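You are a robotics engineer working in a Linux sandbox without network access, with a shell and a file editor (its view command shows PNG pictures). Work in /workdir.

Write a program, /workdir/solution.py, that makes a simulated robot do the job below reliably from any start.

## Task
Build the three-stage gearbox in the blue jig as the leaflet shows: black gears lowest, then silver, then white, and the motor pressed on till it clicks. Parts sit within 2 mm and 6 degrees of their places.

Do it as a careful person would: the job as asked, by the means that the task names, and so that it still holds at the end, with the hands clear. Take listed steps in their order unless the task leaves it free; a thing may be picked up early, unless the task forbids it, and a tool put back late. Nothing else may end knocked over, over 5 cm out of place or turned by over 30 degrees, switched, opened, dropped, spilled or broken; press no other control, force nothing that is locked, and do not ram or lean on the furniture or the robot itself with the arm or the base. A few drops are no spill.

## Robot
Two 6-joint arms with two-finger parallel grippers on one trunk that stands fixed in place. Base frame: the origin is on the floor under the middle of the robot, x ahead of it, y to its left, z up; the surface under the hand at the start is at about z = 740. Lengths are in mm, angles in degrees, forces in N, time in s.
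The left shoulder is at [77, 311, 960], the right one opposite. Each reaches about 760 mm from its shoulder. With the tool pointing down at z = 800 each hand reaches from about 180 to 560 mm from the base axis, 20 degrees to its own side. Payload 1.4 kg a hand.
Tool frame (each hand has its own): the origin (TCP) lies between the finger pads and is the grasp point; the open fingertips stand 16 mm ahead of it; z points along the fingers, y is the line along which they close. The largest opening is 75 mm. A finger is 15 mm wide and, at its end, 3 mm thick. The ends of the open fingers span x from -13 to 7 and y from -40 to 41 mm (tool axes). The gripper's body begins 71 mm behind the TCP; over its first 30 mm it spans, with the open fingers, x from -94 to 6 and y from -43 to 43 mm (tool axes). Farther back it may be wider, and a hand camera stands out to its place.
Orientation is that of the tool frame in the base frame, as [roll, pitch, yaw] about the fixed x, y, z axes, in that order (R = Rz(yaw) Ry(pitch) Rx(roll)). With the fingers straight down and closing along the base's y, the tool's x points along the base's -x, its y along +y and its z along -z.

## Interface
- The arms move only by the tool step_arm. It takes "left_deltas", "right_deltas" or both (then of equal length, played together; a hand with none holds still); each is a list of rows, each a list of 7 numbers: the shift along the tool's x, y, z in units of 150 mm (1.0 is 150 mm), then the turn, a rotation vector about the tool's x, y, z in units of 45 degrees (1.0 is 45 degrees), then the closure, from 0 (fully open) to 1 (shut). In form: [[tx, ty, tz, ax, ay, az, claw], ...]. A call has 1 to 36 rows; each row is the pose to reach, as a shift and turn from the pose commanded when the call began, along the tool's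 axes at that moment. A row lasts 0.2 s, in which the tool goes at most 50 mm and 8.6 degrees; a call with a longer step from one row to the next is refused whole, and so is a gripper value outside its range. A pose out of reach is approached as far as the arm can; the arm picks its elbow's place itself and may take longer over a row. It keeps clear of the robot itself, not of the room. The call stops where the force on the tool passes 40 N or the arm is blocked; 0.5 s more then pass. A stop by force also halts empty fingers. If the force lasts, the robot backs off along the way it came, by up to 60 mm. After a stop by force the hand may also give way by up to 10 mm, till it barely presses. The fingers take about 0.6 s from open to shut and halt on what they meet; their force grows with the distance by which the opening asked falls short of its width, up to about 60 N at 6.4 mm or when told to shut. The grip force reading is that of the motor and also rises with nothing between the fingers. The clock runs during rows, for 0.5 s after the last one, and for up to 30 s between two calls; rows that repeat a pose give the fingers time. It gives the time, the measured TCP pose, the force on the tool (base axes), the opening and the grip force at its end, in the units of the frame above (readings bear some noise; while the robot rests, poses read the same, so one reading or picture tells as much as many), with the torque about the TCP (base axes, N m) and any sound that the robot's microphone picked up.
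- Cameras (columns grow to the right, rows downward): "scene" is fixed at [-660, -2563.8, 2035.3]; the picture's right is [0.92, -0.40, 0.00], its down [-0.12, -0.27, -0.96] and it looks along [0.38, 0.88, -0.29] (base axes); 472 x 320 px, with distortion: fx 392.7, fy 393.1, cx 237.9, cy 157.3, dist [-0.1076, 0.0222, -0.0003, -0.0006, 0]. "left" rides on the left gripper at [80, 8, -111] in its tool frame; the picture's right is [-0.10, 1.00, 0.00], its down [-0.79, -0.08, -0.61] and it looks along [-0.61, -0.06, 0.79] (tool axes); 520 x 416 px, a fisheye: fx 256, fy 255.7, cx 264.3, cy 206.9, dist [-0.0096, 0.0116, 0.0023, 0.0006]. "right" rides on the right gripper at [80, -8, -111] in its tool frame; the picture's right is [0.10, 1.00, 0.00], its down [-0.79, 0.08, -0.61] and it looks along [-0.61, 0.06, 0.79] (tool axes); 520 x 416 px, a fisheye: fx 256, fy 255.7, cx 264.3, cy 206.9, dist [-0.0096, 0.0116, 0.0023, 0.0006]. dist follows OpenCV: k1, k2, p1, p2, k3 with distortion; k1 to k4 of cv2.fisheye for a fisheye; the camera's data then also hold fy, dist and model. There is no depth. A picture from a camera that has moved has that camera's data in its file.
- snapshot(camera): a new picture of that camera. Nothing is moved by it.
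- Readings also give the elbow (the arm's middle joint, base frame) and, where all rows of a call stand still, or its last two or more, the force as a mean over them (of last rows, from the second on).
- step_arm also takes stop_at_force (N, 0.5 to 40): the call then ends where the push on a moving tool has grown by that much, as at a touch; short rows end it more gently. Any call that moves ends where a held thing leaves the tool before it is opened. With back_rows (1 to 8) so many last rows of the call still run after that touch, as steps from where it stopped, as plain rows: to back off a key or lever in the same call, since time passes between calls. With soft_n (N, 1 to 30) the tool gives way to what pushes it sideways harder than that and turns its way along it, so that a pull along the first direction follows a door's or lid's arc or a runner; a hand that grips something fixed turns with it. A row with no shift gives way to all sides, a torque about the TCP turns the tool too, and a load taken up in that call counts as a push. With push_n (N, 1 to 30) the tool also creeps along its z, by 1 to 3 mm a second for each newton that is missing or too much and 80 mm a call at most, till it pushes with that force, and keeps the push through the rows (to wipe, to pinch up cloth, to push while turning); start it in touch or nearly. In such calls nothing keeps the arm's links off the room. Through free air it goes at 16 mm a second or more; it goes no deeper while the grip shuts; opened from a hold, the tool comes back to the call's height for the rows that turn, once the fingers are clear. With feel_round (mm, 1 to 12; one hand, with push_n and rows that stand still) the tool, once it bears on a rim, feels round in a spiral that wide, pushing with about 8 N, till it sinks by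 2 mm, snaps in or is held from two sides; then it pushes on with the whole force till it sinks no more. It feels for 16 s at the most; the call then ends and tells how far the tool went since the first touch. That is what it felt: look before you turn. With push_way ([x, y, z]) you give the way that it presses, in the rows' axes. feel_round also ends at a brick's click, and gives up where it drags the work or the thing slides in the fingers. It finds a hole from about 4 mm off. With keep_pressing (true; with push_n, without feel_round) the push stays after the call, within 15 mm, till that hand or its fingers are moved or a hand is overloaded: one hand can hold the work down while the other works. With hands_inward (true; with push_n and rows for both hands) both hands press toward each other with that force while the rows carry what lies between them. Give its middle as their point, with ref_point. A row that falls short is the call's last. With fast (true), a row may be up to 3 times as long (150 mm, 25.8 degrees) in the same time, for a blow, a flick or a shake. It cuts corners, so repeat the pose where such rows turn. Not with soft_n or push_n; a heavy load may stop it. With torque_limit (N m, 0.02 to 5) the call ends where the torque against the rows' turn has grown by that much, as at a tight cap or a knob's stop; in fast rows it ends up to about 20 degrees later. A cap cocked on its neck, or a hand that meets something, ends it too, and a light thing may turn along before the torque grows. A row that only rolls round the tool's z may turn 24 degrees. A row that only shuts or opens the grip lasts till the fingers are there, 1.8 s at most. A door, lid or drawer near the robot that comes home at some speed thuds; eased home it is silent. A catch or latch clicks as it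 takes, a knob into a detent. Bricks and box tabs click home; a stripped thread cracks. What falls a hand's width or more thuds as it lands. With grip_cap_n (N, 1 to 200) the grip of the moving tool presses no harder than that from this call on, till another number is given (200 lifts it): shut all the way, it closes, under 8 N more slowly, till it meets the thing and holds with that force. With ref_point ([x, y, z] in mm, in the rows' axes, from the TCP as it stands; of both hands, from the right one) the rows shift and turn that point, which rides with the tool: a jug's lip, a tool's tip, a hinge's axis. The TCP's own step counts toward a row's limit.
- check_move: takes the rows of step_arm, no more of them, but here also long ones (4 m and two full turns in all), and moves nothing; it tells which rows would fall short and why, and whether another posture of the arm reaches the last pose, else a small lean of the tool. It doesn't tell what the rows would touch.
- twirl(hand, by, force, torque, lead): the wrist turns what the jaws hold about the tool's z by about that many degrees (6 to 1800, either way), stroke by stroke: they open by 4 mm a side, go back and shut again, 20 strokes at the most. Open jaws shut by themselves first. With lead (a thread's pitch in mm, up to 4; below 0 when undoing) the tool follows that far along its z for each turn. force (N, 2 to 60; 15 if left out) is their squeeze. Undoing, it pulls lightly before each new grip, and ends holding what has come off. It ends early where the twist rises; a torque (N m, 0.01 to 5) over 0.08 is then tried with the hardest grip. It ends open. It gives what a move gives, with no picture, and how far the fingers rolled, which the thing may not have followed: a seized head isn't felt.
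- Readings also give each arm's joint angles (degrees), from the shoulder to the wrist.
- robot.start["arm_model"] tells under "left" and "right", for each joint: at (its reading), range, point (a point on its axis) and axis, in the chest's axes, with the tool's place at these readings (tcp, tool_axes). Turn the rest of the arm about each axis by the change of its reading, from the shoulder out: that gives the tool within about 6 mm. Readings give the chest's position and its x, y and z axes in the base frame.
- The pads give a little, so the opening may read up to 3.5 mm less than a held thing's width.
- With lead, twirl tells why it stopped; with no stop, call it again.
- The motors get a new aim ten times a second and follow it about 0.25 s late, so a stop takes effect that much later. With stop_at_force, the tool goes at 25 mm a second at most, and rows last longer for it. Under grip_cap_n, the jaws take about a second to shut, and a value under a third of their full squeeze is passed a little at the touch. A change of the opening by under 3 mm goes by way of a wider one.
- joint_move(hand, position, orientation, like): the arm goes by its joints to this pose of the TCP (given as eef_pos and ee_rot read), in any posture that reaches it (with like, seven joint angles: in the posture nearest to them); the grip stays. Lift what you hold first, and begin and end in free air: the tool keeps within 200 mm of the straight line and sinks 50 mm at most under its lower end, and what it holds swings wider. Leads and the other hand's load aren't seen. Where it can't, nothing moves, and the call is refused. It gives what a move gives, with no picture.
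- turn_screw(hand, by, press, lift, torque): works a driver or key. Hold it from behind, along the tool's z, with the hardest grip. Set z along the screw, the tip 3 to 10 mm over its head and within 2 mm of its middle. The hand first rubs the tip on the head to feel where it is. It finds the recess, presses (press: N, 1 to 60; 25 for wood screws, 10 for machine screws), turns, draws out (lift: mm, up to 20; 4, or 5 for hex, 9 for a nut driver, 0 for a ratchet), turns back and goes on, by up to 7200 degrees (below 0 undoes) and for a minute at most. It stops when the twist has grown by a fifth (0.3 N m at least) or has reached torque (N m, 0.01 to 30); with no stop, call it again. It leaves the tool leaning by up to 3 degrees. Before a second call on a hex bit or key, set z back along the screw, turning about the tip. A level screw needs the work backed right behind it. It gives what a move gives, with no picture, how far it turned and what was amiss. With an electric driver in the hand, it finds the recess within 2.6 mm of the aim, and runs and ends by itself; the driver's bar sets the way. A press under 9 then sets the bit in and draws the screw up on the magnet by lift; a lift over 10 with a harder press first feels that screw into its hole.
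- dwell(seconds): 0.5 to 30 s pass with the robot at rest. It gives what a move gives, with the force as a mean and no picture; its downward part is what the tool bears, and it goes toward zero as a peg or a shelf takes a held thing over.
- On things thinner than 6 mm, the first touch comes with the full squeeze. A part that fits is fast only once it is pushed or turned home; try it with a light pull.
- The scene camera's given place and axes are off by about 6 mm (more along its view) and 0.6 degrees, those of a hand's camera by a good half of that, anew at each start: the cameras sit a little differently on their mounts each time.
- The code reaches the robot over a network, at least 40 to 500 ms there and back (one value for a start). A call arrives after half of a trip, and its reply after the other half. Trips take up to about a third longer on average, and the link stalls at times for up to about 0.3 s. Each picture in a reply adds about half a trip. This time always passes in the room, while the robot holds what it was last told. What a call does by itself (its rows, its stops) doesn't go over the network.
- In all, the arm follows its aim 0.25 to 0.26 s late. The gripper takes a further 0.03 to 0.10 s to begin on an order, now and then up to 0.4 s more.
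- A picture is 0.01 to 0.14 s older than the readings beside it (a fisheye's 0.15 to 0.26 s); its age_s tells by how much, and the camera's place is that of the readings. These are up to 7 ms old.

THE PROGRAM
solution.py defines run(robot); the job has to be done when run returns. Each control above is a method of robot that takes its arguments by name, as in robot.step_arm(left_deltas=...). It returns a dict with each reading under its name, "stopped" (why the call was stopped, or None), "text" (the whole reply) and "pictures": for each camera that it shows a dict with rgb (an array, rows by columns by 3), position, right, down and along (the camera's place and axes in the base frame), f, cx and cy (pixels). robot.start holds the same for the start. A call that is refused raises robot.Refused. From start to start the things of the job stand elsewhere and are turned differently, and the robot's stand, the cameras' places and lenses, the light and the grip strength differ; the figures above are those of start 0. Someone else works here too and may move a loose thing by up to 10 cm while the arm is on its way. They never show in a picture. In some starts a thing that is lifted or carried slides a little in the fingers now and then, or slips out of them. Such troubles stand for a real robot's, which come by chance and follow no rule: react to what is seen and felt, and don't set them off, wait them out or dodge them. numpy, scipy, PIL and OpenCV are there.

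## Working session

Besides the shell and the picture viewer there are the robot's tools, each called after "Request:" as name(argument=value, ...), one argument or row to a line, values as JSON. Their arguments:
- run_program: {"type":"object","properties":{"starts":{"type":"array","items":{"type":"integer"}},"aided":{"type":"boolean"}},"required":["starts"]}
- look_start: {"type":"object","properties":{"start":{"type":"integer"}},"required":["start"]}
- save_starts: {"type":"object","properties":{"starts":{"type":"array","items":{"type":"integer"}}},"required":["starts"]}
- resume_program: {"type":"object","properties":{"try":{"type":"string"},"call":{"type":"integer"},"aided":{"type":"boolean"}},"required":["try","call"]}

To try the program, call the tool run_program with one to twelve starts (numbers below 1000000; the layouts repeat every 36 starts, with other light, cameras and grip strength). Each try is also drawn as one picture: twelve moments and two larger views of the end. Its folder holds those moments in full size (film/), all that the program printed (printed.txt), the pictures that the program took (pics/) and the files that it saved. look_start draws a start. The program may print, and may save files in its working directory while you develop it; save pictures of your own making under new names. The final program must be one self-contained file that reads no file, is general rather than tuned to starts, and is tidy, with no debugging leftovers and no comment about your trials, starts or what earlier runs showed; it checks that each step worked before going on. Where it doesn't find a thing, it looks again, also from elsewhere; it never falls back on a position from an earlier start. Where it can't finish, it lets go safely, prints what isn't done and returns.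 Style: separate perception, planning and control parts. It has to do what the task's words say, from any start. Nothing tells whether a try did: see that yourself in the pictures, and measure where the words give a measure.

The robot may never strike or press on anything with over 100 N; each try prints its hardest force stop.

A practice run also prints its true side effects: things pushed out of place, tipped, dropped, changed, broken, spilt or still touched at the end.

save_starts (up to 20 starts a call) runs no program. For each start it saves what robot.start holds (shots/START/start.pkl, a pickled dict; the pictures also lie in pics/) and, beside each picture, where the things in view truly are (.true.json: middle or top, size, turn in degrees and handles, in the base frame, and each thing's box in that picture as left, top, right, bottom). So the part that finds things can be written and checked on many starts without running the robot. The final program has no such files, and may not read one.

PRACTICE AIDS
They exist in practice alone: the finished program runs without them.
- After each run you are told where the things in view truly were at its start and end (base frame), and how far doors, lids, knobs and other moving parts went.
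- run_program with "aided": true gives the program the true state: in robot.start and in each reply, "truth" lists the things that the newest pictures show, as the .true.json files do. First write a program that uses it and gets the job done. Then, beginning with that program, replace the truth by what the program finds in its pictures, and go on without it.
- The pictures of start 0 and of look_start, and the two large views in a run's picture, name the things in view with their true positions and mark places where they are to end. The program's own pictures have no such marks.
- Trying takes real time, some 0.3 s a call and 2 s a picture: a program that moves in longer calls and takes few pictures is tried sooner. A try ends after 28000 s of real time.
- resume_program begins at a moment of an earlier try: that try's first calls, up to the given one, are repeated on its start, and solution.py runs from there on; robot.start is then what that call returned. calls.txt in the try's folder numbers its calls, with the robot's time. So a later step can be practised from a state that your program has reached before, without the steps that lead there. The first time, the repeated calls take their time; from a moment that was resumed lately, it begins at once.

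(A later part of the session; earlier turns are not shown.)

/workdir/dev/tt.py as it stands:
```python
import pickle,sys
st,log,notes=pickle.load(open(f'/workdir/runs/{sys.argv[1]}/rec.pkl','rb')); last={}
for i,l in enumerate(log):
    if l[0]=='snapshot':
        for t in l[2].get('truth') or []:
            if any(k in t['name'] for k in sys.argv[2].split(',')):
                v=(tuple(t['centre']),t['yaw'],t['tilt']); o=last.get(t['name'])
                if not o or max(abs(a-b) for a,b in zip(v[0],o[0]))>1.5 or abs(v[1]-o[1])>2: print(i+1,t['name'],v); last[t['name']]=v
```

Request:
run_program(
  starts=[77,83,88,90,73,94,89,74],
  aided=true,
)

```text
start 77: the program ran to its end; ended at 2302 s after 897 calls; force stops 0; side effects: none; picture: runs/031_start77/film.png
truly, at the start (base frame, mm): gear cover middle [615.0, 67.0, 765.0], turned -109.0 degrees; ball bearing middle [593.0, -476.0, 744.0], turned 33.0 degrees; output spindle middle [356.0, 219.0, 770.0], turned -62.0 degrees; black planet gear middle [462.0, -360.0, 745.0], turned 109.0 degrees; black planet gear middle [451.0, -180.0, 745.0], turned -169.0 degrees; black planet gear middle [420.0, -224.0, 745.0], turned -96.0 degrees; black ring gear middle [359.0, -243.0, 752.0], turned -81.0 degrees; planet carrier middle [609.0, -88.0, 752.0], turned -165.0 degrees; silver planet gear middle [348.0, -89.0, 745.0], turned -125.0 degrees; silver planet gear middle [428.0, -12.0, 745.0], turned -157.0 degrees; silver ring gear middle [478.0, -589.0, 750.0], turned -153.0 degrees; planet carrier middle [413.0, 344.0, 752.0], turned 38.0 degrees; white planet gear middle [560.0, -261.0, 749.0], turned -122.0 degrees; white planet gear middle [485.0, -14.0, 745.0], turned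 51.0 degrees; white ring gear middle [488.0, -432.0, 750.0], turned 4.0 degrees; geared motor middle [669.0, 193.0, 778.0], turned 67.0 degrees
truly, at the end (base frame, mm): gear cover middle [525.0, -100.0, 781.0], turned -90.0 degrees; black ring gear middle [525.0, -100.0, 808.0], turned -90.0 degrees; silver planet gear middle [541.0, -101.0, 824.0], turned -148.0 degrees; silver planet gear middle [776.0, -329.0, 745.0], turned -120.0 degrees; silver planet gear middle [517.0, -86.0, 824.0], turned -171.0 degrees; silver ring gear middle [478.0, -589.0, 750.0], turned -153.0 degrees; planet carrier middle [525.0, -100.0, 817.0], turned 28.0 degrees; white planet gear middle [768.0, -391.0, 745.0], turned 16.0 degrees; white planet gear middle [485.0, -14.0, 745.0], turned 51.0 degrees; white ring gear middle [488.0, -432.0, 750.0], turned 4.0 degrees; geared motor middle [669.0, 193.0, 778.0], turned 67.0 degrees; gear tray middle [602.0, -277.0, 746.0], turned -85.0 degrees; leaflet middle [839.0, -49.0, 873.0], turned -89.0 degrees
The silver planet 3 is tried again: the fingers did not close on it.
The silver planet 3 is tried again: a move fell short.
The silver planet 3 is tried again: it could not be taken.
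The silver planet 3 is tried again: it could not be taken.
[commands[-1] - lead], direction)
    ~~~~~~~~~^^^^^^^^^^^^^^^^^^^^^^^^^^^^^^^^^^^^^^^^^^^^^^^^^^^^^^^^^^^^^^^^^^^^
  File "solution.py", line 2451, in <lambda>
    f = getattr(cls, name); setattr(cls, name, lambda *a, **k: g(f, *a, **k))
                                                               ~^^^^^^^^^^^^
  File "solution.py", line 2508, in _
    try: f(a, *r, **k)
         ~^^^^^^^^^^^^
  File "solution.py", line 1751, in send
    reply = self.call('step_arm', **{self.name + '_deltas': deltas})
  File "solution.py", line 2451, in <lambda>
    f = getattr(cls, name); setattr(cls, name, lambda *a, **k: g(f, *a, **k))
                                                               ~^^^^^^^^^^^^
  File "solution.py", line 2464, in _
    if r.get('clock', 0) > CAP: raise TimeoutError('clock cap')
                                ^^^^^^^^^^^^^^^^^^^^^^^^^^^^^^^
TimeoutError: clock cap

calls 897 pics 134 real 3007 cpu 128

start 83: the program ran to its end; ended at 2301 s after 1209 calls; force stops 0; side effects: gb motor is still touched; picture: runs/031_start83/film.png
truly, at the start (base frame, mm): gear cover middle [601.0, 332.0, 759.0], turned 34.0 degrees; ball bearing middle [606.0, -463.0, 744.0], turned 22.0 degrees; output spindle middle [466.0, 70.0, 776.0], turned 121.0 degrees; black planet gear middle [621.0, -299.0, 745.0], turned -49.0 degrees; black planet gear middle [458.0, -582.0, 745.0], turned 92.0 degrees; black planet gear middle [540.0, -556.0, 745.0], turned -37.0 degrees; black ring gear middle [291.0, -255.0, 752.0], turned 146.0 degrees; planet carrier middle [302.0, -31.0, 752.0], turned 94.0 degrees; silver planet gear middle [446.0, -396.0, 749.0], turned -97.0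 degrees; silver planet gear middle [376.0, -251.0, 745.0], turned -86.0 degrees; silver planet gear middle [303.0, -170.0, 745.0], turned 26.0 degrees; silver ring gear middle [358.0, -528.0, 750.0], turned -60.0 degrees; planet carrier middle [560.0, -18.0, 752.0], turned 138.0 degrees; white planet gear middle [581.0, -278.0, 745.0], turned 59.0 degrees; white planet gear middle [559.0, -477.0, 745.0], turned 56.0 degrees; white planet gear middle [475.0, -482.0, 745.0], turned 158.0 degrees
truly, at the end (base frame, mm): gear cover middle [425.0, -101.0, 781.0], turned -90.0 degrees; output spindle middle [425.0, -101.0, 783.0], turned 151.0 degrees; black planet gear middle [417.0, -116.0, 809.0], turned -26.0 degrees; black planet gear middle [416.0, -88.0, 809.0], turned 24.0 degrees; black ring gear middle [425.0, -101.0, 808.0], turned 89.0 degrees; planet carrier middle [426.0, -101.0, 832.0], turned 27.0 degrees; silver planet gear middle [441.0, -101.0, 824.0], turned -48.0 degrees; silver planet gear middle [418.0, -116.0, 824.0], turned -98.0 degrees; silver planet gear middle [417.0, -87.0, 824.0], turned 8.0 degrees; silver ring gear middle [425.0, -101.0, 824.0], turned 89.0 degrees; planet carrier middle [425.0, -101.0, 817.0], turned 151.0 degrees; white planet gear middle [417.0, -115.0, 839.0], turned 90.0 degrees; white planet gear middle [442.0, -102.0, 839.0], turned -151.0 degrees; white ring gear middle [425.0, -101.0, 840.0], turned 89.0 degrees; geared motor middle [429.0, -100.0, 884.0], turned 93.0 degrees; gear tray middle [477.0, -322.0, 746.0], turned -84.0 degrees
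The black ring is tried again: it could not be taken.
The silver planet 3 is tried again: the fingers do not get down to the floor.
The silver planet 3 is tried again: the fingers do not get down to the floor.
The silver planet 3 is tried again: the fingers did not close on it.
The silver planet 3 is tried again: the fingers do not get down beside it.
The silver planet 3 has not gone home.
The silver ring is tried again: stopped in row 10 (right hand): the held thing left the tool; the commanded pose is now the measured one.
The motor is tried again: it does not click.
The motor is tried again: it does not go in.
                          ~^^^^^^^^^^^^
  File "solution.py", line 2468, in _
    p = f(a); r = T['robot']; p.note = dict(tag=sys._getframe(2).f_code.co_name, arm=a.name, call=len(r.log) - 1, play=a.play.copy(), opening=a.opening, values=a.sensor.values.copy(), things=[], fits=[], known=[(t.kind.name, t.pose.copy(), bool(t.holder), t.fitted) for t in T['bench'].things])
  File "solution.py", line 1730, in picture
    self.read(self.call('dwell', seconds=0.5))
              ~~~~~~~~~^^^^^^^^^^^^^^^^^^^^^^
  File "solution.py", line 2451, in <lambda>
    f = getattr(cls, name); setattr(cls, name, lambda *a, **k: g(f, *a, **k))
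                                                               ~^^^^^^^^^^^^
  File "solution.py", line 2464, in _
    if r.get('clock', 0) > CAP: raise TimeoutError('clock cap')
                                ^^^^^^^^^^^^^^^^^^^^^^^^^^^^^^^
TimeoutError: clock cap

calls 1209 pics 214 real 3654 cpu 117

start 88: the program ran to its end; ended at 1274 s after 687 calls; force stops 0; side effects: none; picture: runs/031_start88/film.png
truly, at the start (base frame, mm): gear cover middle [581.0, 450.0, 763.0], turned -46.0 degrees; ball bearing middle [428.0, -310.0, 744.0], turned -33.0 degrees; output spindle middle [299.0, 122.0, 770.0], turned 166.0 degrees; black planet gear middle [377.0, 18.0, 745.0], turned 121.0 degrees; black planet gear middle [534.0, -294.0, 745.0], turned 179.0 degrees; black planet gear middle [375.0, -160.0, 745.0], turned 45.0 degrees; black ring gear middle [603.0, 108.0, 752.0], turned 83.0 degrees; planet carrier middle [298.0, -29.0, 752.0], turned -138.0 degrees; silver planet gear middle [362.0, -213.0, 745.0], turned -30.0 degrees; silver planet gear middle [391.0, -73.0, 745.0], turned -66.0 degrees; silver planet gear middle [397.0, -123.0, 745.0], turned -120.0 degrees; silver ring gear middle [346.0, -462.0, 750.0], turned 19.0 degrees; planet carrier middle [487.0, 380.0, 758.0], turned -167.0 degrees; white planet gear middle [409.0, -259.0, 745.0], turned -111.0 degrees; white planet gear middle [500.0, 140.0, 745.0], turned 115.0 degrees; white planet gear middle [317.0, -89.0, 745.0], turned -21.0 degrees
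truly, at the end (base frame, mm): gear cover middle [475.0, 50.0, 781.0], turned -90.0 degrees; black ring gear middle [475.0, 49.0, 808.0], turned 90.0 degrees; silver ring gear middle [474.0, 49.0, 824.0], turned 90.0 degrees; white ring gear middle [474.0, 50.0, 839.0], turned 90.0 degrees; geared motor middle [474.0, 50.0, 874.0], turned 91.0 degrees
The carrier for the silver stage is tried again: stopped in row 8 (left hand): the held thing left the tool; the commanded pose is now the measured one.
The gearbox is built.
calls 687 pics 118 real 2021 cpu 68

start 90: the program ran to its end; ended at 1370 s after 816 calls; force stops 0; side effects: none; picture: runs/031_start90/film.png
truly, at the start (base frame, mm): gear cover middle [631.0, -118.0, 759.0], turned -132.0 degrees; ball bearing middle [524.0, -521.0, 744.0], turned 6.0 degrees; output spindle middle [733.0, 158.0, 770.0], turned 177.0 degrees; black planet gear middle [732.0, -419.0, 745.0], turned -106.0 degrees; black planet gear middle [360.0, -185.0, 745.0], turned 167.0 degrees; black planet gear middle [437.0, -447.0, 745.0], turned -85.0 degrees; black ring gear middle [416.0, -20.0, 752.0], turned -67.0 degrees; planet carrier middle [593.0, -8.0, 752.0], turned -56.0 degrees; silver planet gear middle [373.0, -241.0, 745.0], turned 5.0 degrees; silver planet gear middle [488.0, -449.0, 745.0], turned -178.0 degrees; silver planet gear middle [556.0, -188.0, 745.0], turned -27.0 degrees; silver ring gear middle [631.0, -554.0, 750.0], turned 172.0 degrees; planet carrier middle [461.0, 134.0, 758.0], turned 0.0 degrees; white planet gear middle [418.0, -594.0, 745.0], turned 42.0 degrees; white planet gear middle [474.0, -354.0, 745.0], turned 60.0 degrees; white planet gear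 middle [436.0, -199.0, 745.0], turned -104.0 degrees
truly, at the end (base frame, mm): gear cover middle [525.0, -101.0, 781.0], turned -90.0 degrees; black ring gear middle [525.0, -100.0, 808.0], turned -89.0 degrees; planet carrier middle [526.0, -99.0, 832.0], turned -95.0 degrees; silver ring gear middle [525.0, -100.0, 824.0], turned -89.0 degrees; white planet gear middle [517.0, -113.0, 839.0], turned 68.0 degrees; white planet gear middle [519.0, -84.0, 839.0], turned -111.0 degrees; white ring gear middle [525.0, -99.0, 839.0], turned 91.0 degrees; geared motor middle [525.0, -99.0, 874.0], turned -88.0 degrees
The white planet 3 has not gone home.
The white planet 3 is tried again: it does not go in.
The gearbox is built.
calls 816 pics 136 real 2550 cpu 73

start 73: the program ran to its end; ended at 1225 s after 671 calls; force stops 0; side effects: none; picture: runs/031_start73/film.png
truly, at the start (base frame, mm): gear cover middle [627.0, 133.0, 759.0], turned -158.0 degrees; ball bearing middle [523.0, -516.0, 744.0], turned 47.0 degrees; output spindle middle [366.0, -279.0, 770.0], turned -82.0 degrees; black planet gear middle [616.0, -576.0, 745.0], turned 17.0 degrees; black planet gear middle [323.0, -488.0, 745.0], turned -7.0 degrees; black planet gear middle [326.0, -106.0, 745.0], turned -70.0 degrees; black ring gear middle [525.0, -60.0, 752.0], turned -37.0 degrees; planet carrier middle [445.0, 52.0, 758.0], turned 68.0 degrees; silver planet gear middle [367.0, -377.0, 745.0], turned -117.0 degrees; silver planet gear middle [284.0, -633.0, 745.0], turned -141.0 degrees; silver planet gear middle [381.0, -598.0, 745.0], turned 176.0 degrees; silver ring gear middle [277.0, -337.0, 750.0], turned -33.0 degrees; planet carrier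 middle [343.0, 55.0, 758.0], turned -60.0 degrees; white planet gear middle [305.0, -212.0, 745.0], turned 161.0 degrees; white planet gear middle [268.0, -108.0, 745.0], turned -157.0 degrees; white planet gear middle [452.0, -502.0, 745.0], turned -58.0 degrees
truly, at the end (base frame, mm): gear cover middle [425.0, -150.0, 781.0], turned -90.0 degrees; black ring gear middle [424.0, -150.0, 808.0], turned -90.0 degrees; silver ring gear middle [424.0, -149.0, 824.0], turned 90.0 degrees; white ring gear middle [423.0, -150.0, 839.0], turned 90.0 degrees; geared motor middle [423.0, -150.0, 874.0], turned -90.0 degrees; gear tray middle [485.0, -365.0, 746.0], turned -90.0 degrees
The gearbox is built.
calls 671 pics 138 real 2085 cpu 79

start 94: the program ran to its end; ended at 1375 s after 696 calls; force stops 0; side effects: none; picture: runs/031_start94/film.png
truly, at the start (base frame, mm): gear cover middle [336.0, 60.0, 759.0], turned -67.0 degrees; ball bearing middle [559.0, -366.0, 744.0], turned -118.0 degrees; output spindle middle [484.0, 271.0, 776.0], turned -154.0 degrees; black planet gear middle [495.0, 152.0, 745.0], turned 73.0 degrees; black planet gear middle [419.0, -25.0, 745.0], turned -59.0 degrees; black planet gear middle [501.0, -325.0, 745.0], turned -141.0 degrees; black ring gear middle [385.0, -99.0, 752.0], turned -88.0 degrees; planet carrier middle [598.0, 51.0, 752.0], turned -156.0 degrees; silver planet gear middle [384.0, -22.0, 745.0], turned 82.0 degrees; silver planet gear middle [354.0, -206.0, 745.0], turned 35.0 degrees; silver planet gear middle [311.0, -228.0, 745.0], turned 175.0 degrees; silver ring gear middle [386.0, -348.0, 750.0], turned 56.0 degrees; planet carrier middle [365.0, 325.0, 753.0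], turned -67.0 degrees; white planet gear middle [545.0, -17.0, 745.0], turned 149.0 degrees; white planet gear middle [413.0, -221.0, 745.0], turned -19.0 degrees; white planet gear middle [613.0, -306.0, 745.0], turned 87.0 degrees
truly, at the end (base frame, mm): gear cover middle [475.0, 50.0, 781.0], turned -90.0 degrees; black ring gear middle [474.0, 50.0, 808.0], turned -90.0 degrees; silver ring gear middle [474.0, 50.0, 824.0], turned 91.0 degrees; white planet gear middle [467.0, 63.0, 839.0], turned 8.0 degrees; white ring gear middle [474.0, 49.0, 839.0], turned 91.0 degrees; geared motor middle [474.0, 49.0, 874.0], turned -89.0 degrees
The gearbox is built.
calls 696 pics 131 real 2121 cpu 66

start 89: the program ran to its end; ended at 1577 s after 793 calls; force stops 0; side effects: none; picture: runs/031_start89/film.png
truly, at the start (base frame, mm): gear cover middle [605.0, 273.0, 762.0], turned 108.0 degrees; ball bearing middle [292.0, -322.0, 744.0], turned -118.0 degrees; output spindle middle [669.0, 320.0, 770.0], turned -165.0 degrees; black planet gear middle [556.0, -372.0, 745.0], turned -155.0 degrees; black planet gear middle [291.0, -45.0, 745.0], turned -139.0 degrees; black planet gear middle [690.0, -266.0, 745.0], turned -83.0 degrees; black ring gear middle [338.0, 37.0, 752.0], turned 149.0 degrees; planet carrier middle [465.0, 427.0, 758.0], turned -34.0 degrees; silver planet gear middle [347.0, 137.0, 745.0], turned 126.0 degrees; silver planet gear middle [488.0, -80.0, 749.0], turned 84.0 degrees; silver planet gear middle [475.0, -380.0, 745.0], turned -32.0 degrees; silver ring gear middle [369.0, -163.0, 750.0], turned -68.0 degrees; planet carrier middle [363.0, 433.0, 752.0], turned 7.0 degrees; white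 planet gear middle [418.0, 23.0, 745.0], turned 142.0 degrees; white planet gear middle [600.0, -29.0, 745.0], turned 100.0 degrees; white planet gear middle [552.0, -135.0, 749.0], turned -136.0 degrees
truly, at the end (base frame, mm): gear cover middle [475.0, 50.0, 782.0], turned 90.0 degrees; output spindle middle [634.0, 348.0, 769.0], turned -46.0 degrees; black planet gear middle [556.0, -372.0, 745.0], turned -155.0 degrees; black planet gear middle [690.0, -266.0, 745.0], turned -83.0 degrees; black ring gear middle [338.0, 37.0, 752.0], turned 149.0 degrees; planet carrier middle [465.0, 427.0, 758.0], turned -34.0 degrees; silver planet gear middle [475.0, -380.0, 745.0], turned -32.0 degrees; silver ring gear middle [369.0, -163.0, 750.0], turned -68.0 degrees; planet carrier middle [363.0, 433.0, 752.0], turned 7.0 degrees; white ring gear middle [364.0, -421.0, 750.0], turned 158.0 degrees; geared motor middle [576.0, 143.0, 778.0], turned 10.0 degrees
The cover is tried again: it is not under the hand.
The spindle is tried again: it could not be taken.
The spindle has not gone home.
The spindle is tried again: it is not to be found.
The spindle is tried again: it is not to be found.
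The spindle is tried again: it is not to be found.
The spindle is tried again: it is not to be found.
The spindle is tried again: it is not to be found.
The spindle is tried again: it is not to be found.
The spindle is tried again: it is not to be found.
The spindle is tried again: it is not to be found.
Not finished: the spindle could not be fitted. Still to fit: spindle, black planet 1, black planet 2, black planet 3, black ring, carrier for the silver stage, silver planet 1, silver planet 2, silver planet 3, silver ring, carrier for the white stage, white planet 1, white planet 2, white planet 3, white ring, motor
calls 793 pics 224 real 2152 cpu 115

start 74: the program ran to its end; ended at 1321 s after 695 calls; force stops 0; side effects: none; picture: runs/031_start74/film.png
truly, at the start (base frame, mm): gear cover middle [482.0, 138.0, 765.0], turned -62.0 degrees; ball bearing middle [478.0, -451.0, 744.0], turned -31.0 degrees; output spindle middle [576.0, -126.0, 770.0], turned -139.0 degrees; black planet gear middle [568.0, -55.0, 745.0], turned -127.0 degrees; black planet gear middle [662.0, -532.0, 745.0], turned -28.0 degrees; black planet gear middle [661.0, -305.0, 745.0], turned -30.0 degrees; black ring gear middle [307.0, -173.0, 752.0], turned 10.0 degrees; planet carrier middle [324.0, -3.0, 752.0], turned -31.0 degrees; silver planet gear middle [655.0, -482.0, 745.0], turned -86.0 degrees; silver planet gear middle [516.0, -593.0, 745.0], turned -112.0 degrees; silver planet gear middle [524.0, -549.0, 745.0], turned 11.0 degrees; silver ring gear middle [388.0, -479.0, 750.0], turned -47.0 degrees; planet carrier middle [308.0, 111.0, 752.0], turned -50.0 degrees; white planet gear middle [319.0, -349.0, 745.0], turned -159.0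 degrees; white planet gear middle [390.0, -23.0, 745.0], turned -154.0 degrees; white planet gear middle [423.0, -194.0, 745.0], turned 32.0 degrees
truly, at the end (base frame, mm): gear cover middle [475.0, -100.0, 781.0], turned -90.0 degrees; black ring gear middle [474.0, -100.0, 808.0], turned 91.0 degrees; silver ring gear middle [474.0, -100.0, 824.0], turned 91.0 degrees; white ring gear middle [474.0, -99.0, 839.0], turned -89.0 degrees; geared motor middle [474.0, -99.0, 874.0], turned 91.0 degrees
The gearbox is built.
calls 695 pics 139 real 2126 cpu 72
```

```bash
cd /workdir; python3 dev/fin.py 031_start{88,90,73,94,74,83,89,77}; for s in 77 83 89; do echo $s; grep "== STEP" runs/031_start$s/trace.txt | awk '{printf "%s:%s ", $4, $(NF-3)}'; echo; done
```

```text
031_start88 [475.  50.]
   ousp z753(+0,+0) y+0; geco z762(+0,+0) y+0; babe z791(+0,+0); blri z796(+0,-1) y+0; blpl z804(+0,+0); blpl z804(+0,+0); blpl z804(-0,-0); plca z805(-1,+0) y-1; siri z814(-1,-1) y+0; sipl z819(+0,+0); sipl z819(-1,+0); sipl z819(-1,-0); plca z820(+1,-1) y+2; whpl z834(+0,+0); whpl z834(+0,-2); whpl z834(+1,-1)
031_start90 [ 525. -100.]
   ousp z753(+0,-1) y-3; geco z762(+0,-1) y+0; babe z791(+0,+0); blri z796(+0,-1) y+0; blpl z804(+0,-2); blpl z804(+1,-1); blpl z804(-1,-0); plca z805(+1,+0) y-3; siri z814(+0,-1) y+1; sipl z819(+0,-1); sipl z819(+1,+1); sipl z819(-1,+1); plca z820(+1,+0) y-5; whri z829(+0,-1) y+1; whpl z834(+1,-1); whpl z834(+3,+1); whpl z834(+1,+1)
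031_start73 [ 425. -150.]
   ousp z753(+0,+0) y-2; geco z762(+0,+0) y+0; babe z791(+0,-1); blri z796(-1,+0) y+0; blpl z804(+0,+0); blpl z804(+0,+1); blpl z804(-0,+1); plca z805(+0,+0) y+0; siri z814(-1,+1) y+0; sipl z819(+0,+0); sipl z819(+0,+0); sipl z819(-0,-0); plca z820(-1,+1) y-5; whri z829(-1,+0) y+0; whpl z834(-1,-1); whpl z834(+0,+1); whpl z834(-2,+2)
031_start94 [475.  50.]
   ousp z753(+0,+0) y+3; geco z762(+0,+0) y+0; babe z791(+0,+0); blri z796(-1,+0) y+0; blpl z804(+0,+1); blpl z804(-1,+0); blpl z804(-0,-0); plca z805(+0,+1) y+0; siri z814(-1,-1) y+0; sipl z819(+0,+0); sipl z819(+0,+1); sipl z819(-0,+1); plca z820(+0,+0) y+1; whri z829(-1,-1) y+0; whpl z834(+0,+0); whpl z834(+0,-1); whpl z834(+1,-0)
031_start74 [ 475. -100.]
   ousp z753(+0,+0) y+1; geco z762(+0,+0) y+0; babe z791(+0,+0); blri z796(+0,+0) y+0; blpl z804(+0,+0); blpl z804(+0,-1); blpl z804(-0,-1); plca z805(+0,-1) y-1; siri z814(-1,+0) y+0; sipl z819(+0,-2); sipl z819(+0,+0); sipl z819(-0,-1); plca z820(-1,+0) y-8; whri z829(-1,+0) y+1; whpl z834(-2,-2); whpl z834(+1,+1); whpl z834(-3,+2)
031_start83 [ 425. -100.]
   ousp z753(+0,-1) y+1; geco z762(+0,-1) y+0; babe z791(+0,-1); blri z796(+0,-1) y-1; blpl z804(-1,-1); blpl z804(-1,-2); blpl z804(-0,-2); plca z805(+0,-1) y+1; siri z814(+0,-1) y-1; sipl z819(+0,-1); sipl z819(+0,-1); sipl z819(+1,-2); plca z820(+1,-1) y-3; whri z829(+0,-1) y-1; whpl z834(+1,-2); whpl z834(+2,-1); whpl z834(-0,-1)
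031_start89 [475.  50.]
   geco z762(+0,+0) y+0; babe z791(-1,-1)
031_start77 [ 525. -100.]
   ousp z753(+0,-1) y+0; geco z762(+0,+0) y+0; babe z791(+0,-1); blri z796(+0,+0) y+0; blpl z804(+0,+0); blpl z804(+0,+0); blpl z804(+1,-0); plca z805(+0,+0) y-2; plca z818(+3,+0) y-3; sipl z819(+0,-1); sipl z819(+0,+0)
77
1:161 2:175 3:331 4:402 5:454 6:507 7:572 8:627 9:749 10:844 11:900 
83
1:192 2:192 3:397 4:462 5:517 6:583 7:632 8:922 9:971 10:1027 11:1087 12:1432 13:1608 14:1662 15:1755 16:1809 17:1865 18:1922 
89
1:141 2:153 3:394 
```

```bash
cd /workdir && grep -n "== STEP\|PRINT\|RECOVER\|SURVEY\|plan\|GONE\|HEARD\|SEAT" runs/031_start89/trace.txt | cut -c1-220 | head -80
```

```text
2:  73 == STEP 1 cover clock 141 cpu 10 []
3:  73   plan cover 0.16 [613.3 272.6 740. ] yaw 90.0 tilt 0.0 left pitch 22 cost 3.0  
5:  77   plan cover 0.47 [591.1 277.5 752.8] yaw -131.2 tilt 59.2 left pitch 24 cost 100.0  RAKE
10:  88   plan cover 0.55 [594.8 271.9 754.2] yaw 64.9 tilt 62.0 left pitch 27 cost 100.0  RAKE
12:  91   plan cover 0.47 [591.1 271.1 754.6] yaw 106.4 tilt 61.2 left pitch 49 cost 73.6 RELAY [ 363.3 -323.6  754.6] yaw 106.4 tilt 61.2 
15:  96  PRINT The cover is tried again: it is not under the hand.
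16:  96  RECOVER {'regrip': False} False
18: 101   plan cover 0.83 [589.8 275.7 753.1] yaw 120.0 tilt 62.0 left pitch 24 cost 100.0  RAKE
20: 104   plan cover 0.81 [588.2 276.  754. ] yaw 120.7 tilt 61.2 left pitch 24 cost 100.0  RAKE
25: 113   plan cover 0.27 [595.7 267.8 740. ] yaw 105.0 tilt 0.0 left pitch 22 cost 1.3  
27: 116   plan cover 0.46 [582.2 270.1 747.2] yaw 101.8 tilt 16.1 left pitch 21 cost 6.3  
49: 145    SEAT cover 0.89/0.8 [-0.18  0.46  0.14 -0.54 -0.25 -0.69] [476.9  48.4 762. ] yaw 89.8 tilt 0.0 TRUE ge [475.0, 50.0] z762 yaw 90 tilt 0
50: 145 == STEP 2 bearing clock 153 cpu 33 []
51: 145   plan bearing 0.13 [ 291.6 -322.9  740. ] yaw 0.0 tilt 0.0 right pitch 22 cost 2.6  
53: 149   plan bearing 0.18 [ 288.9 -319.2  740. ] yaw -0.0 tilt 0.0 right pitch 22 cost 2.6  
84: 190    SEAT bearing 0.77/0.9 [-1.59 -1.27  0.81 -0.47 -1.24 -0.01] [476.7  48.1 791.1] yaw 89.6 tilt 0.1 TRUE ba [474.0, 49.0] z791 yaw -25 tilt 0
85: 190 == STEP 3 spindle clock 394 cpu 34 []
86: 190   plan spindle 0.00 [673.2 317.6 740. ] yaw 0.0 tilt 0.0 left pitch 36 cost 6.0  
87: 197   GONE spindle [673.22 317.58 769.5 ] TRUE ou [634.0, 348.0] z732 yaw -46 tilt 141
88: 197   plan spindle 0.00 [661.9 362.3 744.6] yaw -150.0 tilt 70.0 left pitch 46 cost 7.2  
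90: 209   GONE spindle [637.91 348.39 754.69] TRUE ou [634.0, 348.0] z732 yaw -46 tilt 141
91: 209  SURVEY
92: 247   plan spindle 0.05 [671.8 321.6 744.6] yaw 150.0 tilt 70.0 left pitch 46 cost 7.9  
93: 260   GONE spindle [647.75 335.47 754.69] TRUE ou [634.0, 348.0] z732 yaw -46 tilt 141
94: 260  SURVEY
95: 299   plan spindle 0.00 [477.9  38.1 753.7] yaw 60.0 tilt 70.0 left pitch 12 cost 63.7 RELAY [340. -80. 740.] yaw -40.0 tilt 0.0 
97: 302  PRINT The spindle is tried again: it could not be taken.
98: 302  RECOVER {'regrip': False} False
102: 307    SEAT spindle 0.31/10.5 [-0.4  -4.39  5.36  5.2   1.29 -1.25] [476.6  48.2 753.1] yaw -0.4 tilt 0.1 TRUE ou [634.0, 348.0] z732 yaw -46 tilt 141
105: 310    SEAT spindle 0.29/10.1 [ 0.64 -1.42  7.77  6.47 -1.06  2.25] [476.5  48.1 753.1] yaw -0.4 tilt 0.1 
106: 319  PRINT The spindle has not gone home.
107: 319  SURVEY
108: 358  PRINT The spindle is tried again: it is not to be found.
109: 358  RECOVER {'regrip': False} False
110: 358  SURVEY
111: 397  PRINT The spindle is tried again: it is not to be found.
112: 397  RECOVER {'regrip': False} False
113: 397  SURVEY
114: 438  PRINT The spindle is tried again: it is not to be found.
115: 438  RECOVER {'regrip': False} False
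116: 438  SURVEY
117: 476   plan spindle 0.00 [668.9 367.  744.6] yaw -150.0 tilt 70.0 left pitch 46 cost 27.1  
118: 488   GONE spindle [644.92 353.14 754.69] TRUE ou [634.0, 348.0] z732 yaw -46 tilt 141
119: 488  SURVEY
120: 527  PRINT The spindle is tried again: it is not to be found.
121: 527  RECOVER {'regrip': False} False
122: 527  SURVEY
123: 566   plan spindle 0.00 [478.8  39.2 753.7] yaw 60.0 tilt 70.0 left pitch 28 cost 75.8 RELAY [380. -80. 740.] yaw -20.0 tilt 0.0 
125: 569   plan spindle 0.00 [475.   38.3 749.4] yaw 50.4 tilt 76.9 left pitch 6 cost 100.5  RAKE
130: 586  SURVEY
131: 625  PRINT The spindle is tried again: it is not to be found.
132: 625  RECOVER {'regrip': False} False
133: 625  SURVEY
134: 665  PRINT The spindle is tried again: it is not to be found.
135: 665  RECOVER {'regrip': False} False
136: 665  SURVEY
137: 703  PRINT The spindle is tried again: it is not to be found.
138: 703  RECOVER {'regrip': False} False
139: 703  SURVEY
140: 742   plan spindle 0.13 [681.8 340.1 744.6] yaw 180.0 tilt 70.0 left pitch 46 cost 78.7  
141: 754   GONE spindle [654.09 340.11 754.69] TRUE ou [634.0, 348.0] z732 yaw -46 tilt 141
142: 754  SURVEY
143: 792  PRINT The spindle is tried again: it is not to be found.
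144: 792  PRINT Not finished: the spindle could not be fitted. Still to fit: spindle, black planet 1, black planet 2, black planet 3, black ring, carrier for the silver stage, silver planet 1, silver planet 2, silver pla
145: 793  PRINT calls 793 pics 224 real 2152 cpu 115
```

```bash
cd /workdir && python3 dev/tt.py 031_start89 "spindle" | head -30; python3 dev/tt.py 031_start89 "cover" | head; sed -n 1,50p runs/031_start89/trace.txt | cut -c1-200; cat dev/v1.py
```

```text
4 output spindle ((669.0, 320.0, 770.0), -165.0, 0)
88 output spindle ((619.0, 333.0, 770.0), -46.0, 180)
96 output spindle ((634.0, 348.0, 769.0), -46.0, 141)
4 gear cover ((605.0, 273.0, 762.0), 108.0, 62)
96 gear cover ((600.0, 284.0, 762.0), 110.0, 62)
113 gear cover ((586.0, 269.0, 763.0), 102.0, 17)
128 gear cover ((471.0, 48.0, 819.0), 90.0, 1)
132 gear cover ((479.0, 49.0, 799.0), 90.0, 1)
145 gear cover ((475.0, 50.0, 782.0), 90.0, 0)
  73 jig [477.1  48.  740. ] yaw 89.7 tilt 0.0
  73 == STEP 1 cover clock 141 cpu 10 []
  73   plan cover 0.16 [613.3 272.6 740. ] yaw 90.0 tilt 0.0 left pitch 22 cost 3.0  
  77      see inspect cover 0.69/0  [591.1 277.5 752.8] yaw -131.2 tilt 59.2 TRUE ge [605.0, 273.0] z720 yaw 108 tilt 62
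  77   plan cover 0.47 [591.1 277.5 752.8] yaw -131.2 tilt 59.2 left pitch 24 cost 100.0  RAKE
  79     grip 0.0 -> 0.1 [609.7  270.08 857.27]
  81      settle 1.45 in 1 [ 1.87 -0.38 -0.09  0.02 -0.39  0.07] [ 1.4  -0.03 -0.18  0.26 -0.32 -0.47]
  82     dip 18.2 -> 13.3 [606.78 269.58 815.56] lack 0.20
  85     grip 75.0 -> 74.9 [563.78 259.3  854.88]
  88   plan cover 0.55 [594.8 271.9 754.2] yaw 64.9 tilt 62.0 left pitch 27 cost 100.0  RAKE
  91      see inspect cover 0.84/12  [591.1 271.1 754.6] yaw 106.4 tilt 61.2 TRUE ge [605.0, 273.0] z721 yaw 108 tilt 62
  91   plan cover 0.47 [591.1 271.1 754.6] yaw 106.4 tilt 61.2 left pitch 49 cost 73.6 RELAY [ 363.3 -323.6  754.6] yaw 106.4 tilt 61.2 
  94      settle 0.67 in 1 [ 2.29  1.13 -0.39  0.29 -0.15  0.21] [-0.09  0.51 -1.33  0.1   0.49  0.12]
  96      see pick cover 0.28/12 BAD [591.1 271.1 754.6] yaw 106.4 tilt 61.2 TRUE ge [600.0, 284.0] z715 yaw 110 tilt 62
  96  PRINT The cover is tried again: it is not under the hand.
  96  RECOVER {'regrip': False} False
  97     grip 72.0 -> 71.7 [615.41 283.98 789.22]
 101   plan cover 0.83 [589.8 275.7 753.1] yaw 120.0 tilt 62.0 left pitch 24 cost 100.0  RAKE
 104      see inspect cover 0.79/0  [588.2 276.  754. ] yaw 120.7 tilt 61.2 TRUE ge [600.0, 284.0] z715 yaw 110 tilt 62
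 104   plan cover 0.81 [588.2 276.  754. ] yaw 120.7 tilt 61.2 left pitch 24 cost 100.0  RAKE
 105     grip 0.0 -> 0.0 [603.14 285.27 853.12]
 106      settle 0.83 in 0 [ 0.7  -0.37 -0.18  0.12 -0.17 -0.05] [ 0.7  -0.37 -0.18  0.12 -0.17 -0.05]
 107     dip 18.1 -> 13.0 [602.88 284.34 809.3 ] lack 0.20
 110     grip 75.0 -> 75.0 [563.85 259.77 849.85]
 113   plan cover 0.27 [595.7 267.8 740. ] yaw 105.0 tilt 0.0 left pitch 22 cost 1.3  
 116      see inspect cover 0.95/0  [582.2 270.1 747.2] yaw 101.8 tilt 16.1 TRUE ge [586.0, 269.0] z734 yaw 102 tilt 17
 116   plan cover 0.46 [582.2 270.1 747.2] yaw 101.8 tilt 16.1 left pitch 21 cost 6.3  
 117      settle 0.79 in 0 [-0.59 -0.06  0.62 -0.08  0.25  0.12] [-0.59 -0.06  0.62 -0.08  0.25  0.12]
 119      see pick cover 0.91/2  [581.8 270.1 746.8] yaw 101.8 tilt 16.1 TRUE ge [586.0, 269.0] z734 yaw 102 tilt 17
 120      settle 0.37 in 1 [-2.09  0.19 -2.21 -0.1   0.57  0.19] [-0.39  0.17 -1.89 -0.19  0.25  0.46]
 121     dip 9.8 -> 7.6  lack 0.28
 122      settle 0.73 in 0 [ 0.37 -0.05 -0.95 -0.04  0.02 -0.02] [ 0.37 -0.05 -0.95 -0.04  0.02 -0.02]
 123     dip 9.0 -> 9.5  lack 0.23
 124     grip 51.5 -> 56.9 [586.99 271.58 788.4 ]
 124     take cover tips 24.8
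 128      see insert jig 0.82/17 
 128      held cover 0.91/1 0.91  [ 0.6 -0.2 -0.2  0.2  0.1  0.2] [471.7  47.7 800.5] yaw 89.7 tilt 0.9 TRUE ge [471.0, 48.0] z799 yaw 90 tilt 1
 128    hover 14 [0. 0.] q [-31.  31.  87.  27.   1.  -1.]
 130      settle 0.77 in 1 [ 2.14 -0.57  1.18 -0.29 -0.3   0.14] [-0.22  0.72 -0.02 -0.13  0.33  0.11]
 132      see hover jig 0.80/8 
 132      held cover 0.90/0 0.91  [-0.2  0.1  0.   0.   0.   0. ] [479.5  48.2 780. ] yaw 89.8 tilt 0.8 TRUE ge [479.0, 49.0] z779 yaw 90 tilt 1
 133      settle 0.40 in 1 [-1.05 -0.41  0.04 -0.15  0.38 -0.09] [-0.32  0.31 -0.19 -0.01  0.27  0.07]
 134     dip 9.2 -> 11.6 [ 1.98 -1.14 -6.36 -0.49 -0.56  0.06] lack 0.23
 134    hover 5.5 [0. 0.] q [-30.  35.  89.  21.   1.  -0.]
 140      settle 1.72 in 6 [ 3.23 -1.87  3.15 -0.74 -0.98  0.06] [ 2.31 -0.8   2.24 -0.72 -0.57  0.09]
 141     dip 6.8 -> 6.2 [ 2.09 -0.89 -1.02 -0.74 -0.64  0.09] lack 0.23
 142     grip 66.0 -> 65.7 [468.77  52.85 804.75]
 145      see has_gone_home jig 0.86/3 
 145    SEAT cover 0.89/0.8 [-0.18  0.46  0.14 -0.54 -0.25 -0.69] [476.9  48.4 762. ] yaw 89.8 tilt 0.0 TRUE ge [475.0, 50.0] z762 yaw 90 tilt 0
 145 == STEP 2 bearing clock 153 cpu 33 []
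from lib import *
# v1.py run:call[,call] ... -> crops of those pictures
ims=[]; half=int(os.environ.get('H',90)); sc=float(os.environ.get('S',2))
for a in sys.argv[1:]:
    run,calls=a.split(':'); P={p.call+1:p for p in shots(run)}
    for c in calls.split(','):
        p=P[int(c)]; ims.append(crop(p,sc,half,not os.environ.get('NO')))
cv2.imwrite('/workdir/view/a.png',grid(ims,int(os.environ.get('C',4))))
```

```bash
cd /workdir/dev && H=200 S=1 NO=1 C=3 python3 v1.py 031_start89:77,88,91,96,116,197; ls ../runs/031_start89/film
```

```text
00_0s.png
01_48s.png
02_92s.png
03_130s.png
04_231s.png
05_359s.png
06_558s.png
07_728s.png
08_897s.png
09_1050s.png
10_1297s.png
11_1577s.png
```

View /workdir/view/a.png

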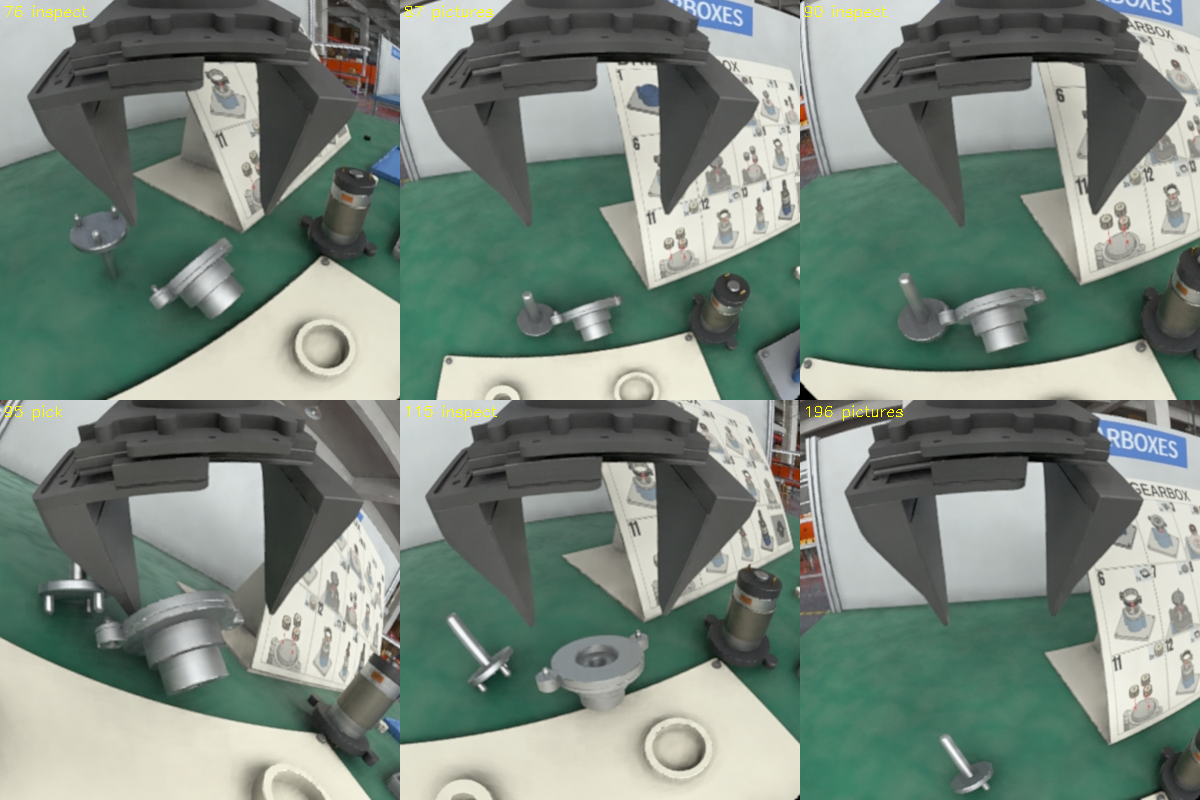

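```bash
cd /workdir && grep -n "== STEP\|PRINT\|RECOVER\|SURVEY\|plan \|GONE\|HEARD\|STOP" runs/031_start77/trace.txt | cut -c1-190 | sed -n '/STEP 8/,$p' | head -70; python3 dev/tt.py 031_start77 "silver planet" | head -40
```

```text
224: 299 == STEP 8 carrier for the silver stage clock 627 cpu 32 []
225: 299   plan carrier 0.00 [409.5 345.9 740. ] yaw 0.0 tilt 0.0 left pitch 15 cost 6.5 RELAY [420. -80. 740.] yaw -20.0 tilt 0.0 
227: 303   plan carrier 0.00 [415.1 348.4 741.8] yaw 8.6 tilt 0.4 left pitch 15 cost 6.4 RELAY [420. -80. 740.] yaw -20.0 tilt 0.0 
238: 318   plan carrier 0.00 [419.1 -79.3 740. ] yaw -20.0 tilt 0.0 right pitch 15 cost 0.3  
240: 322   plan carrier 0.00 [421.  -81.8 740.3] yaw -18.8 tilt 0.2 right pitch 15 cost 0.3  
270: 352 == STEP 9 silver planet 1 clock 749 cpu 38 []
271: 352   plan planet 0.02 [ 776.9 -319.9  740. ] yaw 0.0 tilt 0.0 right pitch 57 cost 105.0  RAKE
273: 355   plan planet 0.20 [ 770.5 -320.7  740. ] yaw 0.1 tilt 0.0 right pitch 57 cost 104.2  RAKE
278: 365   plan planet 0.20 [346.4 -86.6 740. ] yaw 0.0 tilt 0.0 right pitch 22 cost 1.6  
280: 368   plan planet 0.29 [348.9 -88.  740. ] yaw -0.0 tilt 0.0 right pitch 22 cost 1.7  
282: 371   plan planet 0.17 [349.6 -88.1 740. ] yaw 0.0 tilt 0.0 right pitch 22 cost 1.7  
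311: 395 == STEP 10 silver planet 2 clock 844 cpu 44 []
312: 395   plan planet 0.23 [426.3  -9.2 740. ] yaw 0.0 tilt 0.0 right pitch 15 cost 0.7  
314: 398   plan planet 0.27 [432.6 -11.8 740. ] yaw -0.0 tilt 0.0 right pitch 15 cost 0.7  
316: 401   plan planet 0.26 [429.8 -12.9 740. ] yaw 0.0 tilt 0.0 right pitch 15 cost 0.7  
348: 423 == STEP 11 silver planet 3 clock 900 cpu 46 []
349: 423   plan planet 0.29 [ 770.3 -328.1  740. ] yaw 0.0 tilt 0.0 right pitch 57 cost 104.3  RAKE
351: 426   plan planet 0.18 [ 769.5 -324.9  740. ] yaw 0.0 tilt 0.0 right pitch 51 cost 33.3 RELAY [380.  80. 740.] yaw 50.0 tilt 0.0 
365: 450  PRINT The silver planet 3 is tried again: the fingers did not close on it.
366: 450  RECOVER {'regrip': True} False
368: 452   STOP [-3.6  95.89 -7.49 33.36 -4.62 -1.13]  | 
369: 452  PRINT The silver planet 3 is tried again: a move fell short.
370: 452  RECOVER {'regrip': True} False
372: 457   plan planet 0.24 [ 780.4 -327.9  740. ] yaw 0.0 tilt 0.0 right pitch 57 cost 106.0  RAKE
374: 460   plan planet 0.25 [ 777.2 -329.1  740. ] yaw 0.1 tilt 0.0 right pitch 57 cost 105.2  RAKE
379: 474   plan planet 0.13 [ 779.8 -329.1  740. ] yaw 0.0 tilt 0.0 right pitch 57 cost 105.8  RAKE
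381: 477   plan planet 0.23 [ 776.5 -326.9  740. ] yaw 0.1 tilt 0.0 right pitch 57 cost 105.1  RAKE
386: 491   plan planet 0.26 [ 777.6 -328.8  740. ] yaw 0.0 tilt 0.0 right pitch 57 cost 105.2  RAKE
388: 494   plan planet 0.25 [ 776.1 -327.3  740. ] yaw 0.1 tilt 0.0 right pitch 57 cost 105.0  RAKE
393: 508   plan planet 0.25 [ 777.  -329.3  740. ] yaw 0.0 tilt 0.0 right pitch 57 cost 105.1  RAKE
395: 511   plan planet 0.20 [ 776.2 -328.4  740. ] yaw 0.0 tilt 0.0 right pitch 57 cost 105.0  RAKE
400: 525   plan planet 0.19 [ 777.7 -328.8  740. ] yaw 0.0 tilt 0.0 right pitch 57 cost 105.2  RAKE
402: 528   plan planet 0.19 [ 775.8 -327.5  740. ] yaw 0.1 tilt 0.0 right pitch 57 cost 105.0  RAKE
407: 542   plan planet 0.27 [ 774.8 -328.6  740. ] yaw 0.0 tilt 0.0 right pitch 57 cost 104.8  RAKE
409: 545   plan planet 0.11 [ 775.8 -327.3  740. ] yaw 0.0 tilt 0.0 right pitch 57 cost 104.9  RAKE
414: 559   plan planet 0.20 [ 774.6 -330.2  740. ] yaw 0.0 tilt 0.0 right pitch 57 cost 104.7  RAKE
416: 562   plan planet 0.27 [ 776.1 -328.6  740. ] yaw 0.0 tilt 0.0 right pitch 57 cost 105.0  RAKE
421: 576   plan planet 0.23 [ 777.1 -328.9  740. ] yaw 0.0 tilt 0.0 right pitch 57 cost 105.1  RAKE
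423: 579   plan planet 0.28 [ 776.1 -327.5  740. ] yaw 0.1 tilt 0.0 right pitch 57 cost 105.0  RAKE
428: 593   plan planet 0.22 [ 774.  -329.9  740. ] yaw 0.0 tilt 0.0 right pitch 57 cost 104.6  RAKE
430: 596   plan planet 0.12 [ 775.6 -328.   740. ] yaw 0.0 tilt 0.0 right pitch 57 cost 104.8  RAKE
435: 610   plan planet 0.18 [ 777.4 -330.3  740. ] yaw 0.0 tilt 0.0 right pitch 57 cost 105.1  RAKE
437: 613   plan planet 0.23 [ 775.7 -327.9  740. ] yaw 0.1 tilt 0.0 right pitch 57 cost 104.8  RAKE
442: 627  PRINT The silver planet 3 is tried again: it could not be taken.
443: 627  RECOVER {'regrip': True} False
444: 627   plan planet 0.19 [ 777.1 -328.3  740. ] yaw 0.0 tilt 0.0 right pitch 57 cost 105.1  RAKE
446: 630   plan planet 0.29 [ 775.7 -328.1  740. ] yaw 0.1 tilt 0.0 right pitch 57 cost 104.8  RAKE
451: 644   plan planet 0.16 [ 775.1 -331.1  740. ] yaw 0.0 tilt 0.0 right pitch 57 cost 104.8  RAKE
453: 647   plan planet 0.13 [ 775.1 -326.9  740. ] yaw 0.0 tilt 0.0 right pitch 57 cost 104.7  RAKE
458: 661   plan planet 0.25 [ 777.6 -330.7  740. ] yaw 0.0 tilt 0.0 right pitch 57 cost 105.1  RAKE
460: 665   plan planet 0.22 [ 776.7 -325.9  740. ] yaw 0.1 tilt 0.0 right pitch 57 cost 105.0  RAKE
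465: 679   plan planet 0.16 [ 776.9 -328.3  740. ] yaw 0.0 tilt 0.0 right pitch 57 cost 105.0  RAKE
467: 682   plan planet 0.23 [ 775.6 -326.5  740. ] yaw 0.1 tilt 0.0 right pitch 57 cost 104.7  RAKE
472: 696   plan planet 0.28 [ 776.9 -328.4  740. ] yaw 0.0 tilt 0.0 right pitch 57 cost 105.0  RAKE
474: 700   plan planet 0.23 [ 776.5 -327.   740. ] yaw 0.1 tilt 0.0 right pitch 57 cost 104.9  RAKE
479: 714   plan planet 0.22 [ 777.1 -328.1  740. ] yaw 0.0 tilt 0.0 right pitch 57 cost 105.0  RAKE
481: 718   plan planet 0.25 [ 776.5 -327.2  740. ] yaw 0.1 tilt 0.0 right pitch 57 cost 104.9  RAKE
486: 732   plan planet 0.13 [ 777.5 -328.4  740. ] yaw 0.0 tilt 0.0 right pitch 57 cost 105.1  RAKE
488: 735   plan planet 0.19 [ 775.9 -327.2  740. ] yaw 0.1 tilt 0.0 right pitch 57 cost 104.8  RAKE
493: 749   plan planet 0.19 [ 778.  -328.7  740. ] yaw 0.0 tilt 0.0 right pitch 57 cost 105.1  RAKE
495: 752   plan planet 0.23 [ 776.1 -327.6  740. ] yaw 0.1 tilt 0.0 right pitch 57 cost 104.8  RAKE
500: 766   plan planet 0.24 [ 776.7 -328.6  740. ] yaw 0.0 tilt 0.0 right pitch 57 cost 105.0  RAKE
502: 769   plan planet 0.24 [ 776.  -327.5  740. ] yaw 0.1 tilt 0.0 right pitch 57 cost 104.8  RAKE
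507: 783   plan planet 0.16 [ 778.2 -328.8  740. ] yaw 0.0 tilt 0.0 right pitch 57 cost 105.2  RAKE
509: 787   plan planet 0.21 [ 777.1 -326.5  740. ] yaw 0.1 tilt 0.0 right pitch 57 cost 105.0  RAKE
514: 801  PRINT The silver planet 3 is tried again: it could not be taken.
515: 801  RECOVER {'regrip': True} False
516: 801   plan planet 0.17 [ 778.3 -329.1  740. ] yaw 0.0 tilt 0.0 right pitch 57 cost 105.2  RAKE
518: 804   plan planet 0.31 [ 776.5 -327.   740. ] yaw 0.1 tilt 0.0 right pitch 57 cost 104.9  RAKE
523: 818   plan planet 0.11 [ 777.4 -328.5  740. ] yaw 0.0 tilt 0.0 right pitch 57 cost 105.0  RAKE
4 silver planet gear ((348.0, -89.0, 745.0), -125.0, 0)
4 silver planet gear ((428.0, -12.0, 745.0), -157.0, 0)
7 silver planet gear ((348.0, -89.0, 745.0), -125.0, 0)
7 silver planet gear ((775.0, -325.0, 745.0), -130.0, 0)
7 silver planet gear ((428.0, -12.0, 745.0), -157.0, 0)
11 silver planet gear ((348.0, -89.0, 745.0), -125.0, 0)
11 silver planet gear ((775.0, -325.0, 745.0), -130.0, 0)
11 silver planet gear ((428.0, -12.0, 745.0), -157.0, 0)
14 silver planet gear ((348.0, -89.0, 745.0), -125.0, 0)
14 silver planet gear ((775.0, -325.0, 745.0), -130.0, 0)
14 silver planet gear ((428.0, -12.0, 745.0), -157.0, 0)
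17 silver planet gear ((348.0, -89.0, 745.0), -125.0, 0)
17 silver planet gear ((775.0, -325.0, 745.0), -130.0, 0)
17 silver planet gear ((428.0, -12.0, 745.0), -157.0, 0)
20 silver planet gear ((348.0, -89.0, 745.0), -125.0, 0)
20 silver planet gear ((775.0, -325.0, 745.0), -130.0, 0)
20 silver planet gear ((428.0, -12.0, 745.0), -157.0, 0)
24 silver planet gear ((348.0, -89.0, 745.0), -125.0, 0)
24 silver planet gear ((775.0, -325.0, 745.0), -130.0, 0)
24 silver planet gear ((428.0, -12.0, 745.0), -157.0, 0)
27 silver planet gear ((348.0, -89.0, 745.0), -125.0, 0)
27 silver planet gear ((775.0, -325.0, 745.0), -130.0, 0)
27 silver planet gear ((428.0, -12.0, 745.0), -157.0, 0)
30 silver planet gear ((348.0, -89.0, 745.0), -125.0, 0)
30 silver planet gear ((775.0, -325.0, 745.0), -130.0, 0)
30 silver planet gear ((428.0, -12.0, 745.0), -157.0, 0)
33 silver planet gear ((348.0, -89.0, 745.0), -125.0, 0)
33 silver planet gear ((775.0, -325.0, 745.0), -130.0, 0)
33 silver planet gear ((428.0, -12.0, 745.0), -157.0, 0)
37 silver planet gear ((348.0, -89.0, 745.0), -125.0, 0)
37 silver planet gear ((775.0, -325.0, 745.0), -130.0, 0)
37 silver planet gear ((428.0, -12.0, 745.0), -157.0, 0)
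40 silver planet gear ((348.0, -89.0, 745.0), -125.0, 0)
40 silver planet gear ((775.0, -325.0, 745.0), -130.0, 0)
40 silver planet gear ((428.0, -12.0, 745.0), -157.0, 0)
43 silver planet gear ((348.0, -89.0, 745.0), -125.0, 0)
43 silver planet gear ((775.0, -325.0, 745.0), -130.0, 0)
43 silver planet gear ((428.0, -12.0, 745.0), -157.0, 0)
46 silver planet gear ((348.0, -89.0, 745.0), -125.0, 0)
46 silver planet gear ((775.0, -325.0, 745.0), -130.0, 0)Traceback (most recent call last):
  File "/workdir/dev/tt.py", line 8, in <module>
    if not o or max(abs(a-b) for a,b in zip(v[0],o[0]))>1.5 or abs(v[1]-o[1])>2: print(i+1,t['name'],v); last[t['name']]=v
                                                                                 ~~~~~^^^^^^^^^^^^^^^^^
BrokenPipeError: [Errno 32] Broken pipe
```

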